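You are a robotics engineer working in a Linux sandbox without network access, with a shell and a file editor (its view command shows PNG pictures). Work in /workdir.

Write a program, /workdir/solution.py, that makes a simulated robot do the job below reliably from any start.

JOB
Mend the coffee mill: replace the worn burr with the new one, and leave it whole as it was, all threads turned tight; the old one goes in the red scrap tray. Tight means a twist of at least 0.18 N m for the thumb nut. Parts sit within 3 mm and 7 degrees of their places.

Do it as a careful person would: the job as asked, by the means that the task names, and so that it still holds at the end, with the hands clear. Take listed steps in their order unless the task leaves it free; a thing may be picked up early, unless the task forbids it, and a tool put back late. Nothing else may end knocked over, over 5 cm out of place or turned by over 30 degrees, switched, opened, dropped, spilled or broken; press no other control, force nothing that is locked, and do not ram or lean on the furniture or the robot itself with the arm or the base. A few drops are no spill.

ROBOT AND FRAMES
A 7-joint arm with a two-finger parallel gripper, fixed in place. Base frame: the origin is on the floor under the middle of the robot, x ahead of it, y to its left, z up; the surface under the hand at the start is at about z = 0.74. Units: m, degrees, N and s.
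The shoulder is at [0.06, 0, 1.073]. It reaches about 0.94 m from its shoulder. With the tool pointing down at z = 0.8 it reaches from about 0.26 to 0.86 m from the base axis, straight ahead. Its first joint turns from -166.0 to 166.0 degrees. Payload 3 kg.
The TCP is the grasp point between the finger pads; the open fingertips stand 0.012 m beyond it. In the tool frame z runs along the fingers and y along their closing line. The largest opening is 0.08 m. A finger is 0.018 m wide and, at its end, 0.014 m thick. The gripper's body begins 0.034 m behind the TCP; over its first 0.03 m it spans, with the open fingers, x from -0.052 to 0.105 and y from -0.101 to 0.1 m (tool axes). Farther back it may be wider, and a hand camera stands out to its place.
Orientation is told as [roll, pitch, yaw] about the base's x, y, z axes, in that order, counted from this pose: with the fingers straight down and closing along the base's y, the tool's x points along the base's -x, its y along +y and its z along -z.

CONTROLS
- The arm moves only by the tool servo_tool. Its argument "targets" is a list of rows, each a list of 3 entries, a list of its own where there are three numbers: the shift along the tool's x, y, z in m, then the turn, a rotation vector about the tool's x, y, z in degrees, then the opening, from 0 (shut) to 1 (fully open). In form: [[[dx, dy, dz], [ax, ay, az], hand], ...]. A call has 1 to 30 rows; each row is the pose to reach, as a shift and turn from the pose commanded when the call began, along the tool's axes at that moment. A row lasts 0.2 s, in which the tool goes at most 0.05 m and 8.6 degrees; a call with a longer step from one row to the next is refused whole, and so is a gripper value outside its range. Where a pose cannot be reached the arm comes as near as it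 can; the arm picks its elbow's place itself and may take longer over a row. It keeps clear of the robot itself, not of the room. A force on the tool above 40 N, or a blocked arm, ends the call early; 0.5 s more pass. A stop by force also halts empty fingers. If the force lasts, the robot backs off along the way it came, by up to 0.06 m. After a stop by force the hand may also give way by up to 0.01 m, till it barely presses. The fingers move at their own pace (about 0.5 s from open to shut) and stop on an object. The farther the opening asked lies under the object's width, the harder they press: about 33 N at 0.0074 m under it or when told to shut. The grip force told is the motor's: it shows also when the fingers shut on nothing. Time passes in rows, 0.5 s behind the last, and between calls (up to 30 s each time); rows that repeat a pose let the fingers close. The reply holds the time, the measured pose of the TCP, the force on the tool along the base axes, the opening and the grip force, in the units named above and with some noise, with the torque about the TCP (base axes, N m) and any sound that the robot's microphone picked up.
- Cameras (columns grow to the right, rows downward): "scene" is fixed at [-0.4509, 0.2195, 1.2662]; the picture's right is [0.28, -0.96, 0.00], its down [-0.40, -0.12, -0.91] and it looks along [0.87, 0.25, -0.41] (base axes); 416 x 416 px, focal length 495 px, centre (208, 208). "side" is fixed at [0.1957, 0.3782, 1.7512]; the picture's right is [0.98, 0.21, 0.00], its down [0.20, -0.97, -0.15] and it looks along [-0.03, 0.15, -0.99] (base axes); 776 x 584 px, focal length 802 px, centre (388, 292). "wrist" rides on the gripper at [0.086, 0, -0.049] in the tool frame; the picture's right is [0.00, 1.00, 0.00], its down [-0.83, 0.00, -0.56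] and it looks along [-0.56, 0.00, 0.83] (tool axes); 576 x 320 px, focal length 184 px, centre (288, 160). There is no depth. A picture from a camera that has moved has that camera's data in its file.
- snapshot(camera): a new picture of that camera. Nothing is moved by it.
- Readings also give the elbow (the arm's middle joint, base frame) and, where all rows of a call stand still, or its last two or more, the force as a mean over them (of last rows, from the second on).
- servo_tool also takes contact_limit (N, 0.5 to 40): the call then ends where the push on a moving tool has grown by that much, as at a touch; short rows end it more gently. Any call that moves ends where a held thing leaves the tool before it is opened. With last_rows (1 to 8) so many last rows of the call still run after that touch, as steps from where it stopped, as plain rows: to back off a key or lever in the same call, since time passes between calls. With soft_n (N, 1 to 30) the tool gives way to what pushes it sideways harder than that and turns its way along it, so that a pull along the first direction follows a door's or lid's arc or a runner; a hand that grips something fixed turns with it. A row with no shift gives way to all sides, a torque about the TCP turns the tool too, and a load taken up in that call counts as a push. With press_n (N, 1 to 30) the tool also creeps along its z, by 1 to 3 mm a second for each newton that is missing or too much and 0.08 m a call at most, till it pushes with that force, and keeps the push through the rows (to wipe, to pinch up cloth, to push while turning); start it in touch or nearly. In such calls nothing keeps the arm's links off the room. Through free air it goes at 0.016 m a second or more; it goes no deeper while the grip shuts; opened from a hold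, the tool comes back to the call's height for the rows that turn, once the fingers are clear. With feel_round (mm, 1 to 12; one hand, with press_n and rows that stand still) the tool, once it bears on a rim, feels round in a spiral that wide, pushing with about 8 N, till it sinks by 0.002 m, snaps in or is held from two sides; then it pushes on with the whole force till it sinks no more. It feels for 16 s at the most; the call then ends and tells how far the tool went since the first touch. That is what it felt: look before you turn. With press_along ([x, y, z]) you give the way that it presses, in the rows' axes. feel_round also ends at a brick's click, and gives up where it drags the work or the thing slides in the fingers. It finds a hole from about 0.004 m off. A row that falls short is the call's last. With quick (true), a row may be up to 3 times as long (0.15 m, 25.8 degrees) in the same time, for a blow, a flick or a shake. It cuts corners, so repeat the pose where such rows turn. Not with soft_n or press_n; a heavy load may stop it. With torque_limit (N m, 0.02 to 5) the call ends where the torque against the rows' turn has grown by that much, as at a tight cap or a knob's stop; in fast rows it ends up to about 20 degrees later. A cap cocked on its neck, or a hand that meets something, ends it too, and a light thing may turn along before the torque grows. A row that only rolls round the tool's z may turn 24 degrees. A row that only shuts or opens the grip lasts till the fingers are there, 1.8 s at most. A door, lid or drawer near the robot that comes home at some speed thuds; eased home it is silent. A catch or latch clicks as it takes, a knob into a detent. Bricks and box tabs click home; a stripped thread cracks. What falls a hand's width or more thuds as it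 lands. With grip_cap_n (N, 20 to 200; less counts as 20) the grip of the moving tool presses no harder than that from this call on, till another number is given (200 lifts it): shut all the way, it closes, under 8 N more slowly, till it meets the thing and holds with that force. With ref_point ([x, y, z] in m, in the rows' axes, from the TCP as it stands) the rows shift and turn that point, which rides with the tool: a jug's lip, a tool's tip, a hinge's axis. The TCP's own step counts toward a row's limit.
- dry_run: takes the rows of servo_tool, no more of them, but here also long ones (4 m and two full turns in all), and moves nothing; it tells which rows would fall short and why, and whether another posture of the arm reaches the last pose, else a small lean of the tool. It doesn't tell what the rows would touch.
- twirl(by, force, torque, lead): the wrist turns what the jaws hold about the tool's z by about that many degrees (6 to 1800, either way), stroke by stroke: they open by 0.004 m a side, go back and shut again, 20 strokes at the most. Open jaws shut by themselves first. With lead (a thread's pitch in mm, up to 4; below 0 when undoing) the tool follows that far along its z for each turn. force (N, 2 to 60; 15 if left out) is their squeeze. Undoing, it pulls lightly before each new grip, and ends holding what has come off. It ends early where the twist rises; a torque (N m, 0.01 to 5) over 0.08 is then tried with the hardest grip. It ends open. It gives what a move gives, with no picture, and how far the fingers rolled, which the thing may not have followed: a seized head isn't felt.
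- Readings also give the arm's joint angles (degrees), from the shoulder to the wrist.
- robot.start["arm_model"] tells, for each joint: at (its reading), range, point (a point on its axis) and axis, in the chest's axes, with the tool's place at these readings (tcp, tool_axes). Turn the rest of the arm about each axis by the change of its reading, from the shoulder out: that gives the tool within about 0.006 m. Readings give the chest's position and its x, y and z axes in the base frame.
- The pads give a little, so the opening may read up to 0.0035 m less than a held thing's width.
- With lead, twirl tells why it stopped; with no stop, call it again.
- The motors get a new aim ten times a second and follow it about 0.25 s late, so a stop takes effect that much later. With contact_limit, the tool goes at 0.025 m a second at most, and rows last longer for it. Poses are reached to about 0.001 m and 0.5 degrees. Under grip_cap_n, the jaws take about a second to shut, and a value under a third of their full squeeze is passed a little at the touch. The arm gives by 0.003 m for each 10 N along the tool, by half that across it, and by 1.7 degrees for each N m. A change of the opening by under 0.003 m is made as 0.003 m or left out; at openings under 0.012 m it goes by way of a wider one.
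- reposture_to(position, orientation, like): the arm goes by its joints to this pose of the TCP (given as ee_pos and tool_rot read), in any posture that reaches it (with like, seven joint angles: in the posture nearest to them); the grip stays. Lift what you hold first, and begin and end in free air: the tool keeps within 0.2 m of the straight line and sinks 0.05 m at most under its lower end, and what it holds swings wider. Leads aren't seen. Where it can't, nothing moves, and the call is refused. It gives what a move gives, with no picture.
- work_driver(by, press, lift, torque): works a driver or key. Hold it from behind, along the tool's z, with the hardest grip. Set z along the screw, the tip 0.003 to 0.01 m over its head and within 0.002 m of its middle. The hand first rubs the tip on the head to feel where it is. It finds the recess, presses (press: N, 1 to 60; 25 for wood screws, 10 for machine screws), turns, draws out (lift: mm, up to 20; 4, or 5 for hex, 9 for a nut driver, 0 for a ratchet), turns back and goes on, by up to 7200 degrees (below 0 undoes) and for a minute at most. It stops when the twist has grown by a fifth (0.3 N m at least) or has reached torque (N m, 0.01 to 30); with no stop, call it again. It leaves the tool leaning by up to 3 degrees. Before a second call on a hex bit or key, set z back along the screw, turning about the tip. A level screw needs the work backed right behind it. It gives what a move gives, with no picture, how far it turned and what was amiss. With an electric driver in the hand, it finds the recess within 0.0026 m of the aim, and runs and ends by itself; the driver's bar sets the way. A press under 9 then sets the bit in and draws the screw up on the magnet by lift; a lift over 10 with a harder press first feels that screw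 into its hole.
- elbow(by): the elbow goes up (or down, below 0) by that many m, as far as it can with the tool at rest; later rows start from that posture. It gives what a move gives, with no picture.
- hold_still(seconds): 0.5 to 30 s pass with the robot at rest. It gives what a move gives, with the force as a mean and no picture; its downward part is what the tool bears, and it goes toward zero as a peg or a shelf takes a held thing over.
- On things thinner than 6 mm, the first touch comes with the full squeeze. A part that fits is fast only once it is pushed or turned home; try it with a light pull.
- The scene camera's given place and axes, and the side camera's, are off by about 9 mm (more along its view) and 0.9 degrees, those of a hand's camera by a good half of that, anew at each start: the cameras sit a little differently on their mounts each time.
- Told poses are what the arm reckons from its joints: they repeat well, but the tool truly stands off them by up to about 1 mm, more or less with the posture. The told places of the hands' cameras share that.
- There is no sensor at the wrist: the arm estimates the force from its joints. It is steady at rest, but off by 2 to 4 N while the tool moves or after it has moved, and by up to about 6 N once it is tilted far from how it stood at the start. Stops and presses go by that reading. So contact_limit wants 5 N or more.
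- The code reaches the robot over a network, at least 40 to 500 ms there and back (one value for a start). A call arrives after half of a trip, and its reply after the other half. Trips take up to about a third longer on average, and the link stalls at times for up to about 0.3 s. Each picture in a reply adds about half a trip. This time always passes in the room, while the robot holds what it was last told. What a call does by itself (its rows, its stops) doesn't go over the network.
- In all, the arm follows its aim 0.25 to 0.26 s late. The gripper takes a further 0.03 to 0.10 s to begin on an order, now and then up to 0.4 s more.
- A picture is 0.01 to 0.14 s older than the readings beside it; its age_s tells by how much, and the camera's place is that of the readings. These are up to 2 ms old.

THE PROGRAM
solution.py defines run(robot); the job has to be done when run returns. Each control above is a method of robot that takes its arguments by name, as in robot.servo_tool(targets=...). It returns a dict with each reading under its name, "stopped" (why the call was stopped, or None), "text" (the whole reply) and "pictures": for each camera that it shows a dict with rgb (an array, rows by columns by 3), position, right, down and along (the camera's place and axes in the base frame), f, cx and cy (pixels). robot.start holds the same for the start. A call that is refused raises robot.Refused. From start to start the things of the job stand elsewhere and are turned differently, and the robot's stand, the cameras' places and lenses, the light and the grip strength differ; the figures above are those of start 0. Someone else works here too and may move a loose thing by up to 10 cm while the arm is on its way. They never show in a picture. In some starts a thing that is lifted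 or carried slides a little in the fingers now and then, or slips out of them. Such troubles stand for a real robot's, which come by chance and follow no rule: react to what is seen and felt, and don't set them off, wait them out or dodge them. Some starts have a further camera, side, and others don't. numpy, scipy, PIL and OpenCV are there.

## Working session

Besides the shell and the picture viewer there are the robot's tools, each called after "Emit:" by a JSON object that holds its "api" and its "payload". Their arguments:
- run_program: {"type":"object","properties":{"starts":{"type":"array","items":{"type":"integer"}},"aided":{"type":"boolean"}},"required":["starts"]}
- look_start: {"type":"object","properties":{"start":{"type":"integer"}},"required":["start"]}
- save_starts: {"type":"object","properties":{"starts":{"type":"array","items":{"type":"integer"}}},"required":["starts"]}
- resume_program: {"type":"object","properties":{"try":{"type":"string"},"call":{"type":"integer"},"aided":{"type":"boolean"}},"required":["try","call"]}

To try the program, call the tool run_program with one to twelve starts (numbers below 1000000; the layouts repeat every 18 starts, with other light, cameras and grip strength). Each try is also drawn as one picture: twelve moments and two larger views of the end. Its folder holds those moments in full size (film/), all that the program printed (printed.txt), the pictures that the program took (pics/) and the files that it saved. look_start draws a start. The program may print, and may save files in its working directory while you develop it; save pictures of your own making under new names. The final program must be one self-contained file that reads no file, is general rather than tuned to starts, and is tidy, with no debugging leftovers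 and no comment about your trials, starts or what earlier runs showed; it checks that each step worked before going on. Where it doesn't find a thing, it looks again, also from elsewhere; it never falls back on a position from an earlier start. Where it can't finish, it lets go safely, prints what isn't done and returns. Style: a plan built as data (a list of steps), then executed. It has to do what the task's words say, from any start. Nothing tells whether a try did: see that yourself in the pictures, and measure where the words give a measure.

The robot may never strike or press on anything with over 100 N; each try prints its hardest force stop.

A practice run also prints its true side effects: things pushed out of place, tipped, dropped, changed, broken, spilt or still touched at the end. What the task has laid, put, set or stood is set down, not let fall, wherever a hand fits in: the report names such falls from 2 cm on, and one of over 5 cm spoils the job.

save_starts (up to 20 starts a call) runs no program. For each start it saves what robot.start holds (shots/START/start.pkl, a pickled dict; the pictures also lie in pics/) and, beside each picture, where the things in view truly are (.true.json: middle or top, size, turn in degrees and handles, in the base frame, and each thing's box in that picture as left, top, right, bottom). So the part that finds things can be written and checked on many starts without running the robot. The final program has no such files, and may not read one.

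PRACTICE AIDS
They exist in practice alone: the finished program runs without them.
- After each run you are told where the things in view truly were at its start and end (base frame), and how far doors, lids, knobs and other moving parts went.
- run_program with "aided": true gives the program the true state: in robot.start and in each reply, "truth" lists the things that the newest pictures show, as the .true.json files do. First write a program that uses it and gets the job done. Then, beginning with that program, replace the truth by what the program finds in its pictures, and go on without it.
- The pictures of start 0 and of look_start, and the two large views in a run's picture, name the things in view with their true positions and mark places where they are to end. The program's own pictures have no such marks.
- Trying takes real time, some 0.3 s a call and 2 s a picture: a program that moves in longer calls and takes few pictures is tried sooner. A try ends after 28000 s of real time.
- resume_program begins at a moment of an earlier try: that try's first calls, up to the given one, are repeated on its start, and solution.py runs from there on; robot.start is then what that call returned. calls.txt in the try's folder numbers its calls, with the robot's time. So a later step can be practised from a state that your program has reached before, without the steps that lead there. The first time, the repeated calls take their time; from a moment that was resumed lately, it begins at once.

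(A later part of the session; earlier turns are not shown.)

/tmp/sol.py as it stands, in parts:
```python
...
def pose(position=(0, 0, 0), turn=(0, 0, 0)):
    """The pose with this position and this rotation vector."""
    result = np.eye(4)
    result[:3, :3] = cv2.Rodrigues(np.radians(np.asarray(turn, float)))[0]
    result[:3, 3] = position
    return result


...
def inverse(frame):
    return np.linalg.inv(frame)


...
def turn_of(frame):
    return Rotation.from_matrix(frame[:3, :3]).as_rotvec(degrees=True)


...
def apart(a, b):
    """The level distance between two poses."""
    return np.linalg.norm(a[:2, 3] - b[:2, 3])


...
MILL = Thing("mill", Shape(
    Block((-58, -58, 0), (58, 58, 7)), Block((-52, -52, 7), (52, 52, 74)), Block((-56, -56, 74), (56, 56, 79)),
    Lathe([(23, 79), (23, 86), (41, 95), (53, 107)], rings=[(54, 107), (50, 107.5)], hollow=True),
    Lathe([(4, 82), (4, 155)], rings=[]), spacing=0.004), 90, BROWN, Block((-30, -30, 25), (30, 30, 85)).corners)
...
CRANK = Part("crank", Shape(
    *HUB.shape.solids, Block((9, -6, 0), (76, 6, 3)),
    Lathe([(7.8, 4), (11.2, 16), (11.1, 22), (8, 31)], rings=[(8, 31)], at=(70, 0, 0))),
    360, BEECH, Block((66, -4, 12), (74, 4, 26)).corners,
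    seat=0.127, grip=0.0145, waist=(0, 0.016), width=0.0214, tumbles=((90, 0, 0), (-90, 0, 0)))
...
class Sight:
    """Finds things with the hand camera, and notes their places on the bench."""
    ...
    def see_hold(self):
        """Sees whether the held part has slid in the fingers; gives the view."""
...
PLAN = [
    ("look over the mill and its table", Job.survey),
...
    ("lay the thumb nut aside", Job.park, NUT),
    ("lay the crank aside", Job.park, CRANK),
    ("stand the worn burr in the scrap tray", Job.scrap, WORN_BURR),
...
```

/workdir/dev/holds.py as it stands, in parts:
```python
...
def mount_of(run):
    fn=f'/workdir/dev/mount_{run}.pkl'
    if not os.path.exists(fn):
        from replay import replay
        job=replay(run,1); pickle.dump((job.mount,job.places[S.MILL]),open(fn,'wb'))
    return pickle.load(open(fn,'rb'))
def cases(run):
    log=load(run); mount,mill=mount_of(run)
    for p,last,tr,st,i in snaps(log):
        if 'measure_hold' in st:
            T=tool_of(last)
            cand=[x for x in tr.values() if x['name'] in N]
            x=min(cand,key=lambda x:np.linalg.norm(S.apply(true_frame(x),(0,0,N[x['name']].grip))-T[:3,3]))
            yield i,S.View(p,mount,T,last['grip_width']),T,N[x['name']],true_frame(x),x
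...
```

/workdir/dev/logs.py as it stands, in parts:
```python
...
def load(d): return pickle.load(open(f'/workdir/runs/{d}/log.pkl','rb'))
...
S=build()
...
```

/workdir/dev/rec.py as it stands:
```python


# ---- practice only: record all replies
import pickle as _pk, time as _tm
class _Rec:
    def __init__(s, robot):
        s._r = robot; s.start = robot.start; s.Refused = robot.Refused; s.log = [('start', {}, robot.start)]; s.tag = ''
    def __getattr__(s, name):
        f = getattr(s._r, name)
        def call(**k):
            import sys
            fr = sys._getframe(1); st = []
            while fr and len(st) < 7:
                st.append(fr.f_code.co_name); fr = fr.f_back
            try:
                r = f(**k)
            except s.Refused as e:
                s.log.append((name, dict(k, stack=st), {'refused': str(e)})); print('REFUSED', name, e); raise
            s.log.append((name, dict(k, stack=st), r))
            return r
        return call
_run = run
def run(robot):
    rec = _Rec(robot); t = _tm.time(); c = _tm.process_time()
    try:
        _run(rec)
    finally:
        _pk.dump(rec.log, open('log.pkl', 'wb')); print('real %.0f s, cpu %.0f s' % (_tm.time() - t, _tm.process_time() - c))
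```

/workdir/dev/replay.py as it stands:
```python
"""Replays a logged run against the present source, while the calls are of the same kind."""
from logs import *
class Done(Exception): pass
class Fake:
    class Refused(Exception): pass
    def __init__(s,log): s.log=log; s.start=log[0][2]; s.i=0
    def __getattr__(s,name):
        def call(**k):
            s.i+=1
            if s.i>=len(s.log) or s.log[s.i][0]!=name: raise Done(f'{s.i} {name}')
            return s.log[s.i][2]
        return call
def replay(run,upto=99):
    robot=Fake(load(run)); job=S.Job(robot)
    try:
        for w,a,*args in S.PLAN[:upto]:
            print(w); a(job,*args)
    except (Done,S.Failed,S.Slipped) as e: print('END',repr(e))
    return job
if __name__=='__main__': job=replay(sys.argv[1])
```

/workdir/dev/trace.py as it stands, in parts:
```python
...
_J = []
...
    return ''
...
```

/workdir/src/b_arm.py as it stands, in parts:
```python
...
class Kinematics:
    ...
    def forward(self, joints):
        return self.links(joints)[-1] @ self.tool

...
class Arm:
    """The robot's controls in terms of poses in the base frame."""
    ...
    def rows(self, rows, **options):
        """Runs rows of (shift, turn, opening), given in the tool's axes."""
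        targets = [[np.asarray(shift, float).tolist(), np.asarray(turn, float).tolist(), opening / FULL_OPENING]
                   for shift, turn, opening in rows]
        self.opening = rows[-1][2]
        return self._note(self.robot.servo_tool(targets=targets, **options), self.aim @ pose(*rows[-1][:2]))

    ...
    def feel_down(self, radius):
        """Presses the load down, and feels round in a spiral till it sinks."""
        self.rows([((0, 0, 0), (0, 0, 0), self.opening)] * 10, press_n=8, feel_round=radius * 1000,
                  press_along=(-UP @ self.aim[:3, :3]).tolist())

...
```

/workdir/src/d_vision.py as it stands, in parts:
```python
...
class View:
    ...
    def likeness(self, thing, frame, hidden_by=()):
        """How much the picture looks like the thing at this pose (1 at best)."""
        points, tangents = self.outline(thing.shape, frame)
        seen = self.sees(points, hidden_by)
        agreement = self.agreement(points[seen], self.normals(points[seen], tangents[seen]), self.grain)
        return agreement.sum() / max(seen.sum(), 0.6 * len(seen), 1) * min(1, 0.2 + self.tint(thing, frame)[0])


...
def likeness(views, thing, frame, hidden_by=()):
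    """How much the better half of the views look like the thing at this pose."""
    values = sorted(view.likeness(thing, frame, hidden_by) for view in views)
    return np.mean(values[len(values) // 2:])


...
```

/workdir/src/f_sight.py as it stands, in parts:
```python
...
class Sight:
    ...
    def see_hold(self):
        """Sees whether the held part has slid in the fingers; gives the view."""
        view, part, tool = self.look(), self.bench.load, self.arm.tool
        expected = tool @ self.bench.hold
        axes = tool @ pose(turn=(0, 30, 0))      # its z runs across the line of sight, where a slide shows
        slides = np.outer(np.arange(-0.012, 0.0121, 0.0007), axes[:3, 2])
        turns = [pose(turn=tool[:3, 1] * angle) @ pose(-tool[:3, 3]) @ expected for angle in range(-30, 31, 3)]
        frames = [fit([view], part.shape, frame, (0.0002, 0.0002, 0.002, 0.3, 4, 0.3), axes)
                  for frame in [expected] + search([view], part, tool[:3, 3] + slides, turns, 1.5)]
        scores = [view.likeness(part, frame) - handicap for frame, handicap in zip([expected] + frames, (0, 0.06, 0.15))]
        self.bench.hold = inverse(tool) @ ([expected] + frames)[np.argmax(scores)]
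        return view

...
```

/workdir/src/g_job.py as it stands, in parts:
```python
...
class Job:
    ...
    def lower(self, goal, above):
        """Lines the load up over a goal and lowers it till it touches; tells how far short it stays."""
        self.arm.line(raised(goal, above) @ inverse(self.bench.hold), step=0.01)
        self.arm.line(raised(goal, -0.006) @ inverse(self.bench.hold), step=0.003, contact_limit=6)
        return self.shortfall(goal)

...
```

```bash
                            and clearance(turned, [(points.min(0), points.max(0))], cloud) > 0.03):
                        goals.append((turned @ rest, costs[best] + cost))
            costs[np.linalg.norm(spots - spots[best], axis=1) < 0.03] = np.inf
        return goals

    def set_down(self, part):
        """Sets the load down on a bare spot of the table, as near to upright as the hand can."""
        bench = self.bench
        for _ in range(4):
            goal = self.carry(self.parking_goals(part), 0.04)
            self.sight.see_hold()
            if self.lower(goal, 0.012) < 0.008:
                self.leave(part, goal)
                if tilt_of(goal) > 0:
                    bench.lose(part)
                    self.sight.examine(part, goal[:3, 3], 0.025)
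                return
            bench.room = np.where(np.linalg.norm(bench.bare - goal[:3, 3], axis=1) < 0.06, 0, bench.room)
            self.arm.line(raised(self.arm.aim, HOVER))
        raise Failed(f"there is no bare spot for the {part.name}")

    def park(self, part):
        self.take(part)
        self.set_down(part)

    def scrap(self, part):
        """Stands a part in the tray."""
        for _ in range(5):
            self.take(part)
            tray = self.places[TRAY]
            goal = self.carry([(tray @ upright((x, y, TRAY_FLOOR), yaw), 0.15 * np.hypot(x, 2 * y))
                               for x, y, yaw in grid((-0.022, 0, 0.022), (-0.01, 0, 0.01), range(0, 360, 15))], 0.05)
            if not self.sight.spot(TRAY, [self.sight.see_hold()], tray[:3, 3], 0.12):
                self.sight.hunt(TRAY)
            elif apart(self.places[TRAY], tray) < 0.008:
                if self.lower(goal, 0.03) < 0.012:
                    self.leave(part, goal)
                    return
                self.arm.line(raised(self.arm.aim, HOVER))
        raise Failed(f"the {part.name} could not be stood in the tray")

    def put_on(self, part):
        """Slides a part onto the spindle: down to its seat or, for the nut, to the start of the thread."""
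        arm, seat = self.arm, self.bench.seats[part]
        rest = raised(seat, THREAD_LENGTH if part is NUT else 0)
        tip = self.bench.height + SPINDLE_TOP - rest[2, 3]
        for radius in (0.004, 0.006, 0.008, 0.008, 0.008):
            self.take(part)
            goal = self.carry([(rest @ upright((0, 0, 0), yaw), 0) for yaw in range(0, 360, part.symmetry or 15)],
                              tip + 0.022)
            self.sight.see_hold()
            self.lower(goal, tip + 0.008)
            arm.feel_down(radius)
            if self.shortfall(goal) > min(tip / 2, 0.01):
                arm.line(raised(arm.aim, tip + 0.022 - self.shortfall(goal)), step=0.008)
                self.set_down(part)
                continue
            self.leave(part, goal)
            if self.sits(part, rest):
                return
        raise Failed(f"the {part.name} does not go onto the spindle")

    def sits(self, part, place):
        """Sees whether a part is on the spindle at the height and turn of this place."""
        if self.sight.see_on_spindle(part) is None:
            self.bench.lose(part)
            return False
        miss = inverse(place) @ self.places[part]
        return abs(miss[2, 3]) < 0.004 and (not part.symmetry or abs(turn_of(miss)[2]) < 3.5)

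    # The thread

    def start_stroke(self, sense):
        """Brings the open fingers round the nut, wound up for a stroke; tells how high the nut stands."""
        arm, middle = self.arm, self.arm.kinematics.roll_middle
        yaw = bearing(self.places[NUT][:3, 3] - arm.kinematics.shoulder) - middle - sense * STROKE / 2
        start = tool_pose(self.places[NUT][:3, 3] + UP * NUT.grip, yaw)
        arm.set_fingers(NUT.width + 0.015)
        if np.linalg.norm((arm.aim - start)[:3, 3]) < 0.005:
            arm.roll(arm.joints[6] - middle - sense * STROKE / 2)
        else:
            self.bench.go(raised(start, 0.04))
        arm.line(start, step=0.01)
        rise = self.sight.see_on_spindle(NUT)
        if rise is None:
            raise Failed("the thumb nut is not to be seen on the spindle")
        if abs(self.places[NUT][2, 3] + NUT.grip - start[2, 3]) > 0.001:
            arm.line(at_height(start, self.places[NUT][2, 3] + NUT.grip))
        return rise

    def turn_nut(self, angle):
        rise = THREAD_PITCH * angle / 360
        self.arm.roll(angle, rise)
        self.places[NUT] = raised(self.places[NUT], rise)

    def unscrew(self):
        """Turns the nut till a light pull finds it free."""
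        for _ in range(22):
            rise = self.start_stroke(1)
            if not self.grip(NUT):
                continue
            self.turn_nut(STROKE)
            if rise > THREAD_LENGTH - 0.001:
                gripped = self.arm.aim
                if self.arm.line(raised(gripped, 0.005), step=0.002, contact_limit=6):
                    self.places[NUT] = raised(self.places[NUT], 0.005)
                    self.take_up(NUT)
                    return
                self.arm.line(gripped)
        raise Failed("the thumb nut does not come off")

    def run_down(self):
        """Spins the nut with a light grip, which slips at its seat, till it sinks no more."""
        before = np.inf
        for _ in range(22):
            rise = self.start_stroke(-1)
            if rise < 0.0015 and rise > before - THREAD_PITCH / 4:
                return
            if self.grip(NUT, force=20):
                self.turn_nut(-STROKE)
                before = rise
        raise Failed("the thumb nut does not go down its thread")

    def tighten(self):
        """Turns the nut in small steps with the hardest grip, till the twist has been read three times."""
        arm = self.arm
        for _ in range(4):
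            self.start_stroke(-1)
            idle, readings = max(0, arm.twist), 0
            for _ in range(STROKE // 4 if self.grip(NUT) else 0):
                self.turn_nut(-4)
                readings += arm.twist - idle >= TIGHT
                if readings == 3:
                    self.let_go(NUT)
                    return
        raise Failed("the thumb nut does not get tight")

    # The end

    def check_mill(self):
        self.sight.look_from(self.places[MILL][:3, 3], 0.22, 0)
        for part in (NUT, CRANK):
            if self.sight.see_on_spindle(part) is None:
                raise Failed(f"the {part.name} is not to be seen on the mill")
        if abs(turn_of(inverse(self.bench.seats[CRANK]) @ self.places[CRANK])[2]) > 7:
            raise Failed("the crank does not point the way it did")

    def check_scrap(self, part):
        """Sees that the part is still in the tray, and puts it back if it is not."""
        sight, tray = self.sight, self.places[TRAY][:3, 3]
        view = sight.look_from(tray, 0.2, 0)
        if not sight.spot(TRAY, [view], tray, 0.12):
            sight.hunt(TRAY)
        if not sight.spot(part, [view], self.places[TRAY][:3, 3], 0.06):
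            sight.hunt(part)
        if not self.bench.in_tray(apply(self.places[part], part.patch)).all():
            self.scrap(part)

    def withdraw(self):
        """Sets down whatever is held, and takes the open hand up and clear."""
        arm, part = self.arm, self.bench.load
        if part:
            try:
                self.set_down(part)
            except Failed:
                arm.line(at_height(arm.aim, self.bench.height), step=0.01, contact_limit=6)
        arm.set_fingers(max(arm.width, NUT.width) + PLAY / 2)
        arm.line(at_height(arm.aim, max(arm.aim[2, 3], self.bench.height + 0.3)))


PLAN = [
    ("look over the mill and its table", Job.survey),
    ("unscrew the thumb nut", Job.take, NUT),
    ("lay the thumb nut aside", Job.park, NUT),
    ("lay the crank aside", Job.park, CRANK),
    ("stand the worn burr in the scrap tray", Job.scrap, WORN_BURR),
    ("put the new burr on", Job.put_on, NEW_BURR),
    ("put the crank on", Job.put_on, CRANK),
    ("put the thumb nut on", Job.put_on, NUT),
    ("run the thumb nut down", Job.run_down),
    ("tighten the thumb nut", Job.tighten),
    ("check the mill", Job.check_mill),
    ("check the scrap tray", Job.check_scrap, WORN_BURR),
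]


def perform(job, action, arguments):
    """Does one step, and begins it again whenever the held part slips out."""
    for _ in range(6):
        try:
            return action(job, *arguments)
        except Slipped:
            print(f"The {job.bench.load.name} slipped out of the fingers.")
            job.bench.lose(job.bench.load)
    raise Failed("the part keeps slipping out")


def run(robot):
    job = Job(robot)
    for index, (_, action, *arguments) in enumerate(PLAN):
        try:
            perform(job, action, arguments)
        except (Failed, robot.Refused) as trouble:
            print(f"Stopped, as {trouble}. Not done: {'; '.join(step[0] for step in PLAN[index:])}.")
            break
    else:
        print("The mill has its new burr, and the worn one is in the scrap tray.")
    try:
        perform(job, Job.withdraw, ())
    except (Failed, robot.Refused) as trouble:
        print(f"The hand is not clear, as {trouble}.")
EOF
cat > dev/trace.py <<'EOF'


# ---- practice only: tracing
def _fmt(x):
    if isinstance(x, Thing): return x.name
    if isinstance(x, np.ndarray) and x.shape == (4, 4): return '(%.4f %.4f %.4f t%.0f y%.0f)' % (*x[:3, 3], tilt_of(x), bearing(x[:3, 0]))
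    if isinstance(x, (float, np.floating)): return '%.4f' % x
    if isinstance(x, Stance): return 'stance %.3f sw%d lean%.0f %s' % (x.cost, x.swing, np.degrees(np.arcsin(x.tool[2, 0])), np.round(x.tool[:3, 3], 3))
    return str(x)
_J = []
def _truth(part):
    name = {'crank': 'mill crank', 'scrap tray': 'red scrap tray', 'leaflet stand': 'fermenting jar leaflet'}.get(part.name, part.name)
    for x in (_J[0].arm.reading.get('truth') or []):
        if x['name'] == name: return 'TRUE c%s t%s y%s' % (x['centre'], x['tilt'], x['yaw'])
    return ''
def _wrap(cls, name, show):
    f = getattr(cls, name)
    def g(self, *a, **k):
        pre = getattr(getattr(self, 'bench', None), 'hold', None)
        r = f(self, *a, **k)
        t = show(self, a, r, pre)
        if t: print('  ' + t)
        return r
    g.__name__ = name; setattr(cls, name, g)
def _centre(p, f): return np.round(apply(f, (p.shape.cloud.min(0) + p.shape.cloud.max(0)) / 2), 4)
_init = Job.__init__
def _i(self, robot): _init(self, robot); _J[:] = [self]
Job.__init__ = _i
_bf = best_first; _last = [[]]
def best_first(s):
    r = _bf(s); _last[0] = r; return r
def _top(): return str([(round(float(a), 2), round(tilt_of(f))) for a, f in _last[0][:3]])
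_wrap(Sight, 'spot', lambda s, a, r, p: 'spot %s %s %s %s' % (a[0].name, _top(), _fmt(s.places.get(a[0])) if r else 'NO', '' if r else _truth(a[0])))
_wrap(Sight, 'lying', lambda s, a, r, p: len(a[1]) == 1 and 'lying %s %s %s' % (a[0].name, _top(), r and _fmt(r[0][1])))
_wrap(Sight, 'examine', lambda s, a, r, p: 'examine %s %s %s %s' % (a[0].name, _top(), (_fmt(s.places[a[0]]), _centre(a[0], s.places[a[0]])) if r else 'NO', _truth(a[0])))
_wrap(Sight, 'see_hold', lambda s, a, r, p: np.abs(s.bench.hold - p).max() > 1e-6 and 'hold moved %s %s' % (np.round((s.bench.hold - p)[:3, 3] * 1e3, 1), np.round(turn_of(s.bench.hold @ inverse(p)), 1)))
_rises = []
def _sos(s, a, r, p):
    import sys
    if sys._getframe(2).f_code.co_name == 'start_stroke' and r is not None: print('%.1f' % (r * 1e3), end=' '); return
    return 'on spindle %s %s %s' % (a[0].name, None if r is None else round(r * 1e3, 1), '' if r is None or not a[0].symmetry else round(turn_of(inverse(s.bench.seats[a[0]]) @ s.places[a[0]])[2], 1))
_wrap(Sight, 'see_on_spindle', _sos)
def _ch(s, a, r, p):
    import sys
    return sys._getframe(2).f_code.co_name != 'look_from' and '%s %s' % (sys._getframe(2).f_code.co_name, _fmt(r))
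_wrap(Bench, 'choose', _ch)
_wrap(Job, 'lower', lambda s, a, r, p: 'short %.1f (goal tilt %.0f)' % (r * 1e3, tilt_of(a[0])))
_wrap(Arm, 'feel_down', lambda s, a, r, p: 'felt z%.4f %s' % (s.tool[2, 3] - _J[0].bench.height, (s.reading['stopped'] or '')[18:60]))
_wrap(Job, 'grip', lambda s, a, r, p: not r and 'grip missed %.4f' % s.arm.width)
_wrap(Job, 'reach_for', lambda s, a, r, p: not r and 'reach_for False %s' % (s.arm.reading['stopped'] or '')[:40])
def _tn(s, a, r, p):
    if abs(a[0]) < 10: print('%.2f' % s.arm.twist, end=' ')
_wrap(Job, 'turn_nut', _tn)
_perform = perform
def perform(job, action, arguments):
    print('\n#', action.__name__, *map(_fmt, arguments), job.arm.reading['clock'], end=' ')
    return _perform(job, action, arguments)
EOF
cat > dev/mk.sh <<'EOF'
#!/bin/sh
cd /workdir; cat src/*.py dev/trace.py "$@" dev/rec.py > solution.py; python -c "import ast;ast.parse(open('solution.py').read())"
EOF
chmod +x dev/mk.sh; dev/mk.sh; python -m pyflakes solution.py 2>&1 | head; cd dev; python -c "
from logs import *
for t in (S.MILL,S.TRAY,S.LEAFLET,S.NUT,S.CRANK,S.NEW_BURR): print(t.name,len(t.shape.cloud))"; cat t8.py t9.py
```

```text
python3.13: No module named pyflakes
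mill 1894
scrap tray 340
leaflet stand 2277
thumb nut 283
crank 696
new burr 564
from logs import *
from ortho import things
import time
def spots(c,r,step,z=.74):
    g=S.grid(np.arange(-r,r+step/2,step),np.arange(-r,r+step/2,step),[0]); return g[np.linalg.norm(g,axis=1)<=r]+(c[0],c[1],z)
turns=[S.upright((0,0,0),y) for y in range(0,90,15)]
for s in range(18):
    d=pickle.load(open(f'shots/{s}/start.pkl','rb')); T=things(s); c=np.array([*T['worn burr']['centre'][:2],.74])
    out=[]
    for cam in ('scene','side','wrist'):
        v=S.View(d['pictures'][cam]); t=time.time()
        c4=S.search([v],S.WHOLE_MILL,spots((.06,0),.92,.006),turns,blur=2,count=5)
        c4=[S.fit([v],S.WHOLE_MILL.shape,f,(.02,.02,.01,0,0,10),reaches=(4,3,2,1.5)) for f in c4]
        sc=sorted([(round(v.likeness(S.WHOLE_MILL,f),2),round(float(np.linalg.norm((f[:3,3]-c)[:2])),3)) for f in c4],reverse=True)
        out.append(f'{cam} {[(float(a),b) for a,b in sc[:1]]} false {max([float(a) for a,b in sc if b>.12],default=0)} {time.time()-t:.1f}s')
    print(s,*out)
from logs import *
import time
cal={}
def rep(name,c,true,yaw=None,sym=360):
    if not c: return f'{name} NONE'
    e=np.linalg.norm(c[0][1][:2,3]-true[:2]); false=max([a for a,f in c if np.linalg.norm(f[:2,3]-true[:2])>.03],default=0)
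    dy='' if yaw is None else ' %.1f°'%((S.bearing(c[0][1][:3,0])-yaw+sym/2)%sym-sym/2)
    return f'{name} {c[0][0]:.2f}/{false:.2f} {e*1e3:.1f}mm{dy} {time.time()-t0:.1f}s|'
for s in (0,1,2,3,4,5,6,8,9,10,11,12):
    sn=snaps(load(f'009_start{s}')); T={}
    for x in sn: T.update(x[2])
    V=[S.View(p,tool=tool_of(r)) for p,r,*_ in sn]
    fr=S.upright((*T['thumb nut']['centre'][:2],.74),T['worn burr']['yaw']+90)
    t0=time.time(); c=S.candidates(V[:1],S.WHOLE_MILL,S.disc(fr[:3,3]+(.02,.01,0),.15,.004),1.5); o=[rep('mill',c,fr[:3,3],T['worn burr']['yaw'],90)]
    t0=time.time(); f2=S.calibrate(V[1:],c[0][1]); mount=S.inverse(V[1].told)@V[1].frame; V[0].frame=V[0].told@mount
    cal[s]=mount,f2,T
    print(s,np.round(mount[:3,3]*1e3,2),np.round(S.turn_of(mount),2),np.round((f2-fr)[:3,3]*1e3,2),'%.2f %.1fs'%(S.likeness(V[1:],S.WHOLE_MILL,f2),time.time()-t0))
    hid=[(S.WHOLE_MILL.shape,f2)]
    t0=time.time(); c=S.candidates(V[1:],S.CRANK,f2[None,:3,3]+(0,0,.127),1.5,[(S.NUT.shape,S.raised(f2,.143))]); o.append(rep('crank',c,f2[:3,3],T['mill crank']['yaw']))
    t0=time.time(); c=S.candidates(V[:4],S.TRAY,S.disc(f2[:3,3],.4,.005),2,hid); o.append(rep('tray',c,np.array(T['scrap']['top']),T['scrap']['yaw'],180))
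    lf=T['fermenting jar leaflet']
    t0=time.time(); c=S.candidates(V[:4],S.LEAFLET,S.disc(f2[:3,3],.45,.012),4,hid); o.append(rep('leaf',c,np.array(lf['centre']),lf['yaw']-90))
    t0=time.time(); c=S.candidates(V[:4],S.NEW_BURR,S.disc(f2[:3,3],.33,.003),1,hid); o.append(rep('burr',c,np.array(T['new burr']['centre'])))
    print('   ',*o)
pickle.dump(cal,open('dev/cal.pkl','wb'))
```

```bash
cd /workdir && python - <<'EOF'
s=open('src/g_job.py').read()
s=s.replace('''            self.lower(goal, tip + 0.008)
            arm.feel_down(radius)
''','''            if self.lower(goal, tip + 0.008) > 0.0005:
                arm.feel_down(radius)
''')
open('src/g_job.py','w').write(s)
s=open('dev/holds.py').read()
s=s.replace("(job.mount,","(job.sight.mount,").replace("if 'measure_hold' in st:","if 'measure_hold' in st or 'see_hold' in st:")
open('dev/holds.py','w').write(s)
EOF
sed -i 's/S\.candidates(/S.resting_sightings(/g' dev/t9.py
cat > dev/t20.py <<'EOF'
from holds import *
import time,types
rng=np.random.default_rng(0)
for run in sys.argv[1:]:
    for i,v,T,part,f,x in cases(run):
        if S.apart(f,mount_of(run)[1])<0.003 and f[2,3]<0.74+0.153: continue
        out=[]
        for d,a in [((0,0,0),0),((0,0,0),0),((0,0,-.004),0),((.003,0,-.003),8),((0,0,-.002),-15)]:
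            hold=S.inverse(T)@f; guess=S.pose(d,(0,a,0))@hold
            if len(out)==1: guess=S.pose(rng.normal(0,.0006,3)*(1,0,1),(0,rng.normal(0,1.5),0))@hold
            b=types.SimpleNamespace(load=part,hold=guess); me=types.SimpleNamespace(look=lambda:v,bench=b,arm=types.SimpleNamespace(tool=T))
            S.Sight.see_hold(me)
            e=(b.hold-hold)[:3,3]*1e3
            out.append('(%5.1f %5.1f %5.1f°)'%(e[0],e[2],S.turn_of(b.hold@S.inverse(hold))[1]))
        print(i,part.name[:9].ljust(9),'t',x['tilt'],'%.2f'%v.likeness(part,f),*out)
EOF
(python dev/t9.py > /tmp/t9.txt 2>&1 &) ; cd dev; python t20.py 011_start3 011_start16; sleep 100; cat /tmp/t9.txt
```

```text
92 thumb nut t 1 0.67 ( -0.0  -0.0  -0.0°) (  0.1   0.4   0.2°) (  1.4  -0.8  -1.7°) (  3.6  -1.9  -0.8°) ( -0.0  -0.2  -2.2°)
96 thumb nut t 2 0.63 (  0.8  -0.2   3.5°) (  0.2   0.2   3.5°) (  2.4  -0.9   4.3°) (  4.9  -2.1   5.3°) (  1.2  -0.3   3.9°)
110 crank     t 4 0.32 ( -0.0  -1.7   3.6°) ( -0.2  -1.6   3.4°) (  1.5  -2.7   3.7°) (  3.9  -3.8   4.6°) (  0.4  -2.0   3.8°)
114 crank     t 1 0.30 (  0.2   0.7  -0.7°) ( -0.7   1.4  -2.5°) (  2.2   0.1  -1.6°) (  4.2  -0.8  -0.8°) (  0.6   0.4  -0.7°)
127 worn burr t 0 0.63 (  0.0   0.0   0.0°) (  0.8   0.2   1.6°) (  0.1  -0.8  -2.6°) (  0.1  -1.4  -5.4°) ( -0.4   0.0  -1.4°)
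130 worn burr t 0 0.59 (  0.0   0.0  -0.0°) ( -0.5   0.5  -1.2°) ( -0.4  -0.2  -3.9°) ( -0.5  -0.9  -6.8°) ( -0.4   0.3  -1.5°)
144 new burr  t 1 0.32 (  0.4   0.9  -0.3°) (  0.5   0.5  -1.0°) (  1.3  -0.1  -1.7°) (  3.0  -1.2  -2.0°) (  0.5   0.6  -0.8°)
148 new burr  t 1 0.45 (  0.0   0.6  -0.6°) (  0.2   0.6  -0.4°) (  1.3  -0.4  -1.5°) (  3.8  -1.2  -0.7°) (  0.1   0.3  -1.2°)
157 new burr  t 9 0.02 ( -4.9   0.2  -8.7°) ( -5.0   0.3  -8.6°) ( -4.2  -1.5 -11.6°) ( -2.9  -2.3 -11.9°) ( -6.3  -0.9 -12.4°)
172 crank     t 0 0.55 (  0.3   0.5   0.3°) ( -0.2   0.7   0.3°) (  2.2  -0.2  -0.1°) (  4.3  -3.2   5.5°) (  0.8   0.3   0.3°)
176 crank     t 3 0.48 (  0.2   1.0  -1.6°) ( -0.5   1.4  -0.4°) (  2.0   0.1  -1.4°) (  3.3  -1.5  -2.7°) (  0.6   0.8  -1.8°)
191 thumb nut t 0 0.73 (  0.6   0.4   1.6°) (  0.9   0.8   2.9°) (  2.4  -0.5   2.4°) (  4.7  -1.6   3.4°) (  1.0   0.2   1.8°)
194 thumb nut t 1 0.36 (  0.5   0.6   0.3°) (  1.2   0.2   0.5°) (  2.3  -0.3   0.9°) (  4.5  -1.4   1.9°) (  0.9   0.4   0.4°)
94 thumb nut t 1 0.54 ( -0.4   0.3  -2.2°) (  0.1   0.1  -1.9°) (  1.5  -0.8  -1.3°) (  3.6  -1.9  -0.4°) (  0.1   0.1  -2.0°)
98 thumb nut t 1 0.69 (  1.1   0.2   4.4°) (  1.8  -0.2   5.9°) (  2.8  -0.8   6.8°) (  5.2  -1.9   6.2°) (  1.6  -0.0   5.2°)
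111 crank     t 2 0.39 ( -0.2  -2.0   3.4°) ( -0.7  -1.6   3.5°) (  1.1  -3.1   3.1°) (  4.5  -4.0   7.2°) (  0.1  -2.2   3.3°)
115 crank     t 2 0.39 ( -0.1   0.8  -2.3°) ( -0.3   1.0  -2.1°) (  1.8   0.1  -2.4°) (  3.8  -1.1  -1.7°) (  0.4   0.7  -2.4°)
128 worn burr t 0 0.56 (  0.0  -0.0  -0.0°) (  1.1   0.0   1.0°) ( -1.4  -1.7  -4.0°) ( -1.9  -1.9  -8.0°) ( -1.9  -0.7  -2.9°)
131 worn burr t 2 0.63 (  0.0   0.0   0.0°) ( -0.9   1.1  -2.0°) ( -1.3  -0.5  -4.7°) ( -1.2  -1.4  -7.2°) ( -1.6   0.2  -3.2°)
145 new burr  t 0 0.29 ( -1.1  -0.5  -0.9°) (  1.8  -0.9   3.0°) (  0.0  -4.0   0.0°) (  6.2  -5.0   4.6°) ( -1.4  -0.4  -2.1°)
149 new burr  t 1 0.50 ( -0.0   0.0   0.0°) ( -1.1   0.2  -1.6°) (  0.9  -1.3  -0.9°) (  8.9  -5.6   8.0°) ( -0.4  -0.4  -0.8°)
164 crank     t 0 0.46 ( -0.0   0.0  -0.0°) ( -0.3   0.3   1.9°) (  2.1  -0.3  -0.3°) (  4.1  -1.5   0.4°) (  0.7   0.5  -0.7°)
167 crank     t 3 0.47 (  0.2  -2.3   5.0°) ( -0.2  -2.1   4.9°) (  1.4  -3.4   4.8°) (  4.0  -4.5   6.8°) (  0.5  -2.5   5.2°)
174 crank     t 1 0.63 (  0.0   0.0  -0.0°) ( -0.6  -0.2  -0.3°) (  1.4  -1.5  -0.1°) (  4.2  -2.6   3.7°) (  0.1  -0.7  -0.1°)
189 thumb nut t 0 0.71 (  1.0   0.3   3.5°) (  0.3  -0.2  -0.4°) (  2.7  -0.7   4.8°) (  5.0  -3.2   8.0°) (  1.4   0.1   4.0°)
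192 thumb nut t 2 0.50 (  0.0  -0.6   1.6°) (  0.4  -0.7   1.8°) (  1.9  -1.5   2.6°) (  5.0  -3.2   8.0°) ( -3.7  -1.9 -16.1°)
```

```bash
cd /workdir && python - <<'EOF'
s=open('src/f_sight.py').read()
s=s.replace("(0.0002, 0.0002, 0.002, 0.3, 4, 0.3), axes)","(0.0002, 0.0002, 0.002, 0.3, 4 if part is CRANK else 0.5, 0.3), axes)")
open('src/f_sight.py','w').write(s)
EOF
cat > dev/drop.py <<'EOF'


# ---- practice only: lets parts fall on the way, to exercise the recovery
import sys as _sys
_swing = Arm.swing; _rng = []; _seen = set()
def _drop(self, target, joints):
    if not _rng: _rng.append(np.random.default_rng(int(np.asarray(self.robot.start['pictures']['scene']['rgb']).sum()) % 100000))
    rng = _rng[0]
    names = []; fr = _sys._getframe(1)
    while fr: names.append(fr.f_code.co_name); fr = fr.f_back
    if self.holding and apart(self.tool, target) > 0.05 and 'take' not in names and 'withdraw' not in names:
        key = (_J[0].bench.load.name, 'put_on' in names)
        if key not in _seen:
            _seen.add(key)
            if rng.random() < 0.75:
                f = rng.random(); q0 = self.joints
                q = q0 + f * (joints - q0); here = self.kinematics.forward(q)
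                if f > 0.03: _swing(self, here, q)
                d = (target - self.tool)[:3, 3]; d = d / max(np.linalg.norm(d), 0.04) * 0.04
                d = d @ self.aim[:3, :3]; self.holding = False
                self.rows([(d * k / 4, (0, 0, 0), 0.06) for k in (1, 2, 3, 4, 4, 4)])
                self.rows([((0, 0, 0), (0, 0, 0), 0)] * 6)
                print('  DROP', key, 'share %.2f from mill %.3f' % (f, apart(self.tool, _J[0].places[MILL])), _truth(_J[0].bench.load))
                raise Slipped
    return _swing(self, target, joints)
Arm.swing = _drop
PLAN[8:] = PLAN[-1:]
EOF
dev/mk.sh dev/drop.py; sleep 45; cat /tmp/t9.txt; cd dev;  python replay.py 011_start10 | tail -5
```

```text
look over the mill and its table
unscrew the thumb nut
lay the thumb nut aside
END Done('92 reposture_to')
```

```bash
cd /workdir; sleep 30; cat /tmp/t9.txt; pgrep -fa t9.py
```

```text
(no output)
```

```bash
cd /workdir; while pgrep -f dev/t9.py >/dev/null; do sleep 5; done; cat /tmp/t9.txt
```

```text
0 [-0.49  1.93  5.19] [ 0.41 -0.34 -0.2 ] [-0.71  0.08 -0.  ] 0.68 2.7s
    mill 0.52/0.00 3.2mm -0.3° 1.1s| crank 0.67/0.00 0.8mm -0.2° 1.9s| tray 0.68/0.41 2.7mm -0.8° 9.2s| leaf 0.70/0.49 5.5mm -0.2° 15.1s| burr 0.44/0.23 0.4mm 2.8s|
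1 [-2.65  3.93  7.02] [-0.01 -0.4  -0.26] [ 1.31  0.29 -0.  ] 0.69 2.3s
    mill 0.67/0.00 3.1mm -0.5° 1.3s| crank 0.68/0.00 0.6mm 0.2° 1.4s| tray 0.79/0.33 2.8mm -1.1° 6.8s| leaf 0.79/0.38 2.8mm 0.0° 10.2s| burr 0.48/0.23 1.9mm 2.6s|
2 [-8.58 -3.45 -0.1 ] [-0.18 -0.18 -0.1 ] [ 0.06 -0.79 -0.  ] 0.70 1.8s
    mill 0.69/0.00 10.2mm 0.2° 1.2s| crank 0.74/0.00 0.5mm 0.5° 1.0s| tray 0.80/0.34 1.5mm -0.4° 4.8s| leaf 0.83/0.52 4.0mm 0.2° 15.5s| burr 0.57/0.22 1.4mm 3.0s|
3 [4.54 0.34 7.92] [ 0.39 -0.01  0.03] [ 0.4  -0.44 -0.  ] 0.79 1.9s
    mill 0.69/0.00 5.8mm 0.0° 1.1s| crank 0.76/0.00 0.1mm -0.3° 0.8s| tray 0.82/0.32 1.6mm -1.4° 4.2s| leaf 0.88/0.48 2.3mm -0.1° 13.8s| burr 0.47/0.27 0.7mm 2.7s|
4 [-0.18 -4.02 -4.37] [ 0.22 -0.27 -0.07] [-1.51  0.53 -0.  ] 0.72 2.1s
    mill 0.68/0.33 11.6mm -0.4° 1.2s| crank 0.73/0.00 0.2mm 0.1° 0.8s| tray 0.75/0.36 1.6mm 1.3° 6.3s| leaf 0.79/0.45 3.1mm -0.1° 13.2s| burr 0.57/0.26 1.2mm 2.5s|
5 [ 0.03 -2.02 -1.49] [ 0.16 -0.09 -0.13] [ 0.65  0.21 -0.  ] 0.75 1.7s
    mill 0.70/0.18 7.4mm -0.1° 1.3s| crank 0.73/0.00 0.1mm -0.2° 0.8s| tray 0.81/0.35 2.5mm -1.1° 4.4s| leaf 0.84/0.48 1.3mm -0.0° 12.6s| burr 0.52/0.30 1.3mm 2.5s|
6 [-2.55 -3.88 -1.85] [-0.01 -0.16 -0.12] [ 1.63 -1.33 -0.  ] 0.69 2.2s
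    mill 0.66/0.00 7.4mm 0.6° 1.3s| crank 0.73/0.00 0.2mm 0.3° 0.9s| tray 0.70/0.32 3.7mm 1.9° 4.9s| leaf 0.84/0.54 2.8mm 0.5° 13.3s| burr 0.55/0.30 2.1mm 3.0s|
8 [-3.61  0.7   0.31] [-0.12  0.1  -0.02] [ 1.48  0.39 -0.  ] 0.71 2.9s
    mill 0.68/0.00 4.5mm 0.6° 1.2s| crank 0.66/0.00 0.7mm 0.6° 1.5s| tray 0.78/0.38 2.8mm 0.0° 8.6s| leaf 0.76/0.53 1.8mm 0.6° 12.2s| burr 0.50/0.26 2.6mm 2.9s|
9 [ 0.47  5.87 -5.41] [-0.23  0.15  0.04] [ 0.17 -0.74 -0.  ] 0.75 2.3s
    mill 0.65/0.00 6.3mm 2.7° 1.1s| crank 0.73/0.00 0.3mm 0.2° 2.0s| tray 0.79/0.31 1.0mm -0.4° 6.9s| leaf 0.87/0.54 3.7mm 0.3° 12.6s| burr 0.48/0.26 0.5mm 2.8s|
10 [ 4.09 -2.8  -2.95] [ 0.66 -0.07 -0.03] [-0.72  0.49 -0.  ] 0.65 1.9s
    mill 0.41/0.00 8.5mm 0.5° 1.0s| crank 0.71/0.00 0.2mm 0.7° 0.9s| tray 0.77/0.34 0.5mm 1.3° 4.5s| leaf 0.67/0.44 2.5mm 0.6° 15.4s| burr 0.62/0.27 1.2mm 2.7s|
11 [ 0.27 -1.95  7.82] [0.35 0.47 0.29] [ 1.18  0.39 -0.  ] 0.68 1.9s
    mill 0.66/0.12 4.9mm -0.0° 1.4s| crank 0.70/0.00 0.2mm -0.1° 1.0s| tray 0.75/0.35 2.7mm -0.4° 5.2s| leaf 0.58/0.42 0.7mm 0.4° 14.6s| burr 0.56/0.20 0.8mm 2.9s|
12 [-3.98 -0.73 -0.27] [-0.12  0.08  0.04] [-0.55 -0.86 -0.  ] 0.75 1.8s
    mill 0.69/0.22 4.1mm 1.4° 1.2s| crank 0.73/0.00 0.3mm 0.2° 0.7s| tray 0.78/0.41 1.2mm -0.5° 4.5s| leaf 0.88/0.52 3.6mm 0.4° 11.3s| burr 0.43/0.25 0.8mm 2.9s|
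```

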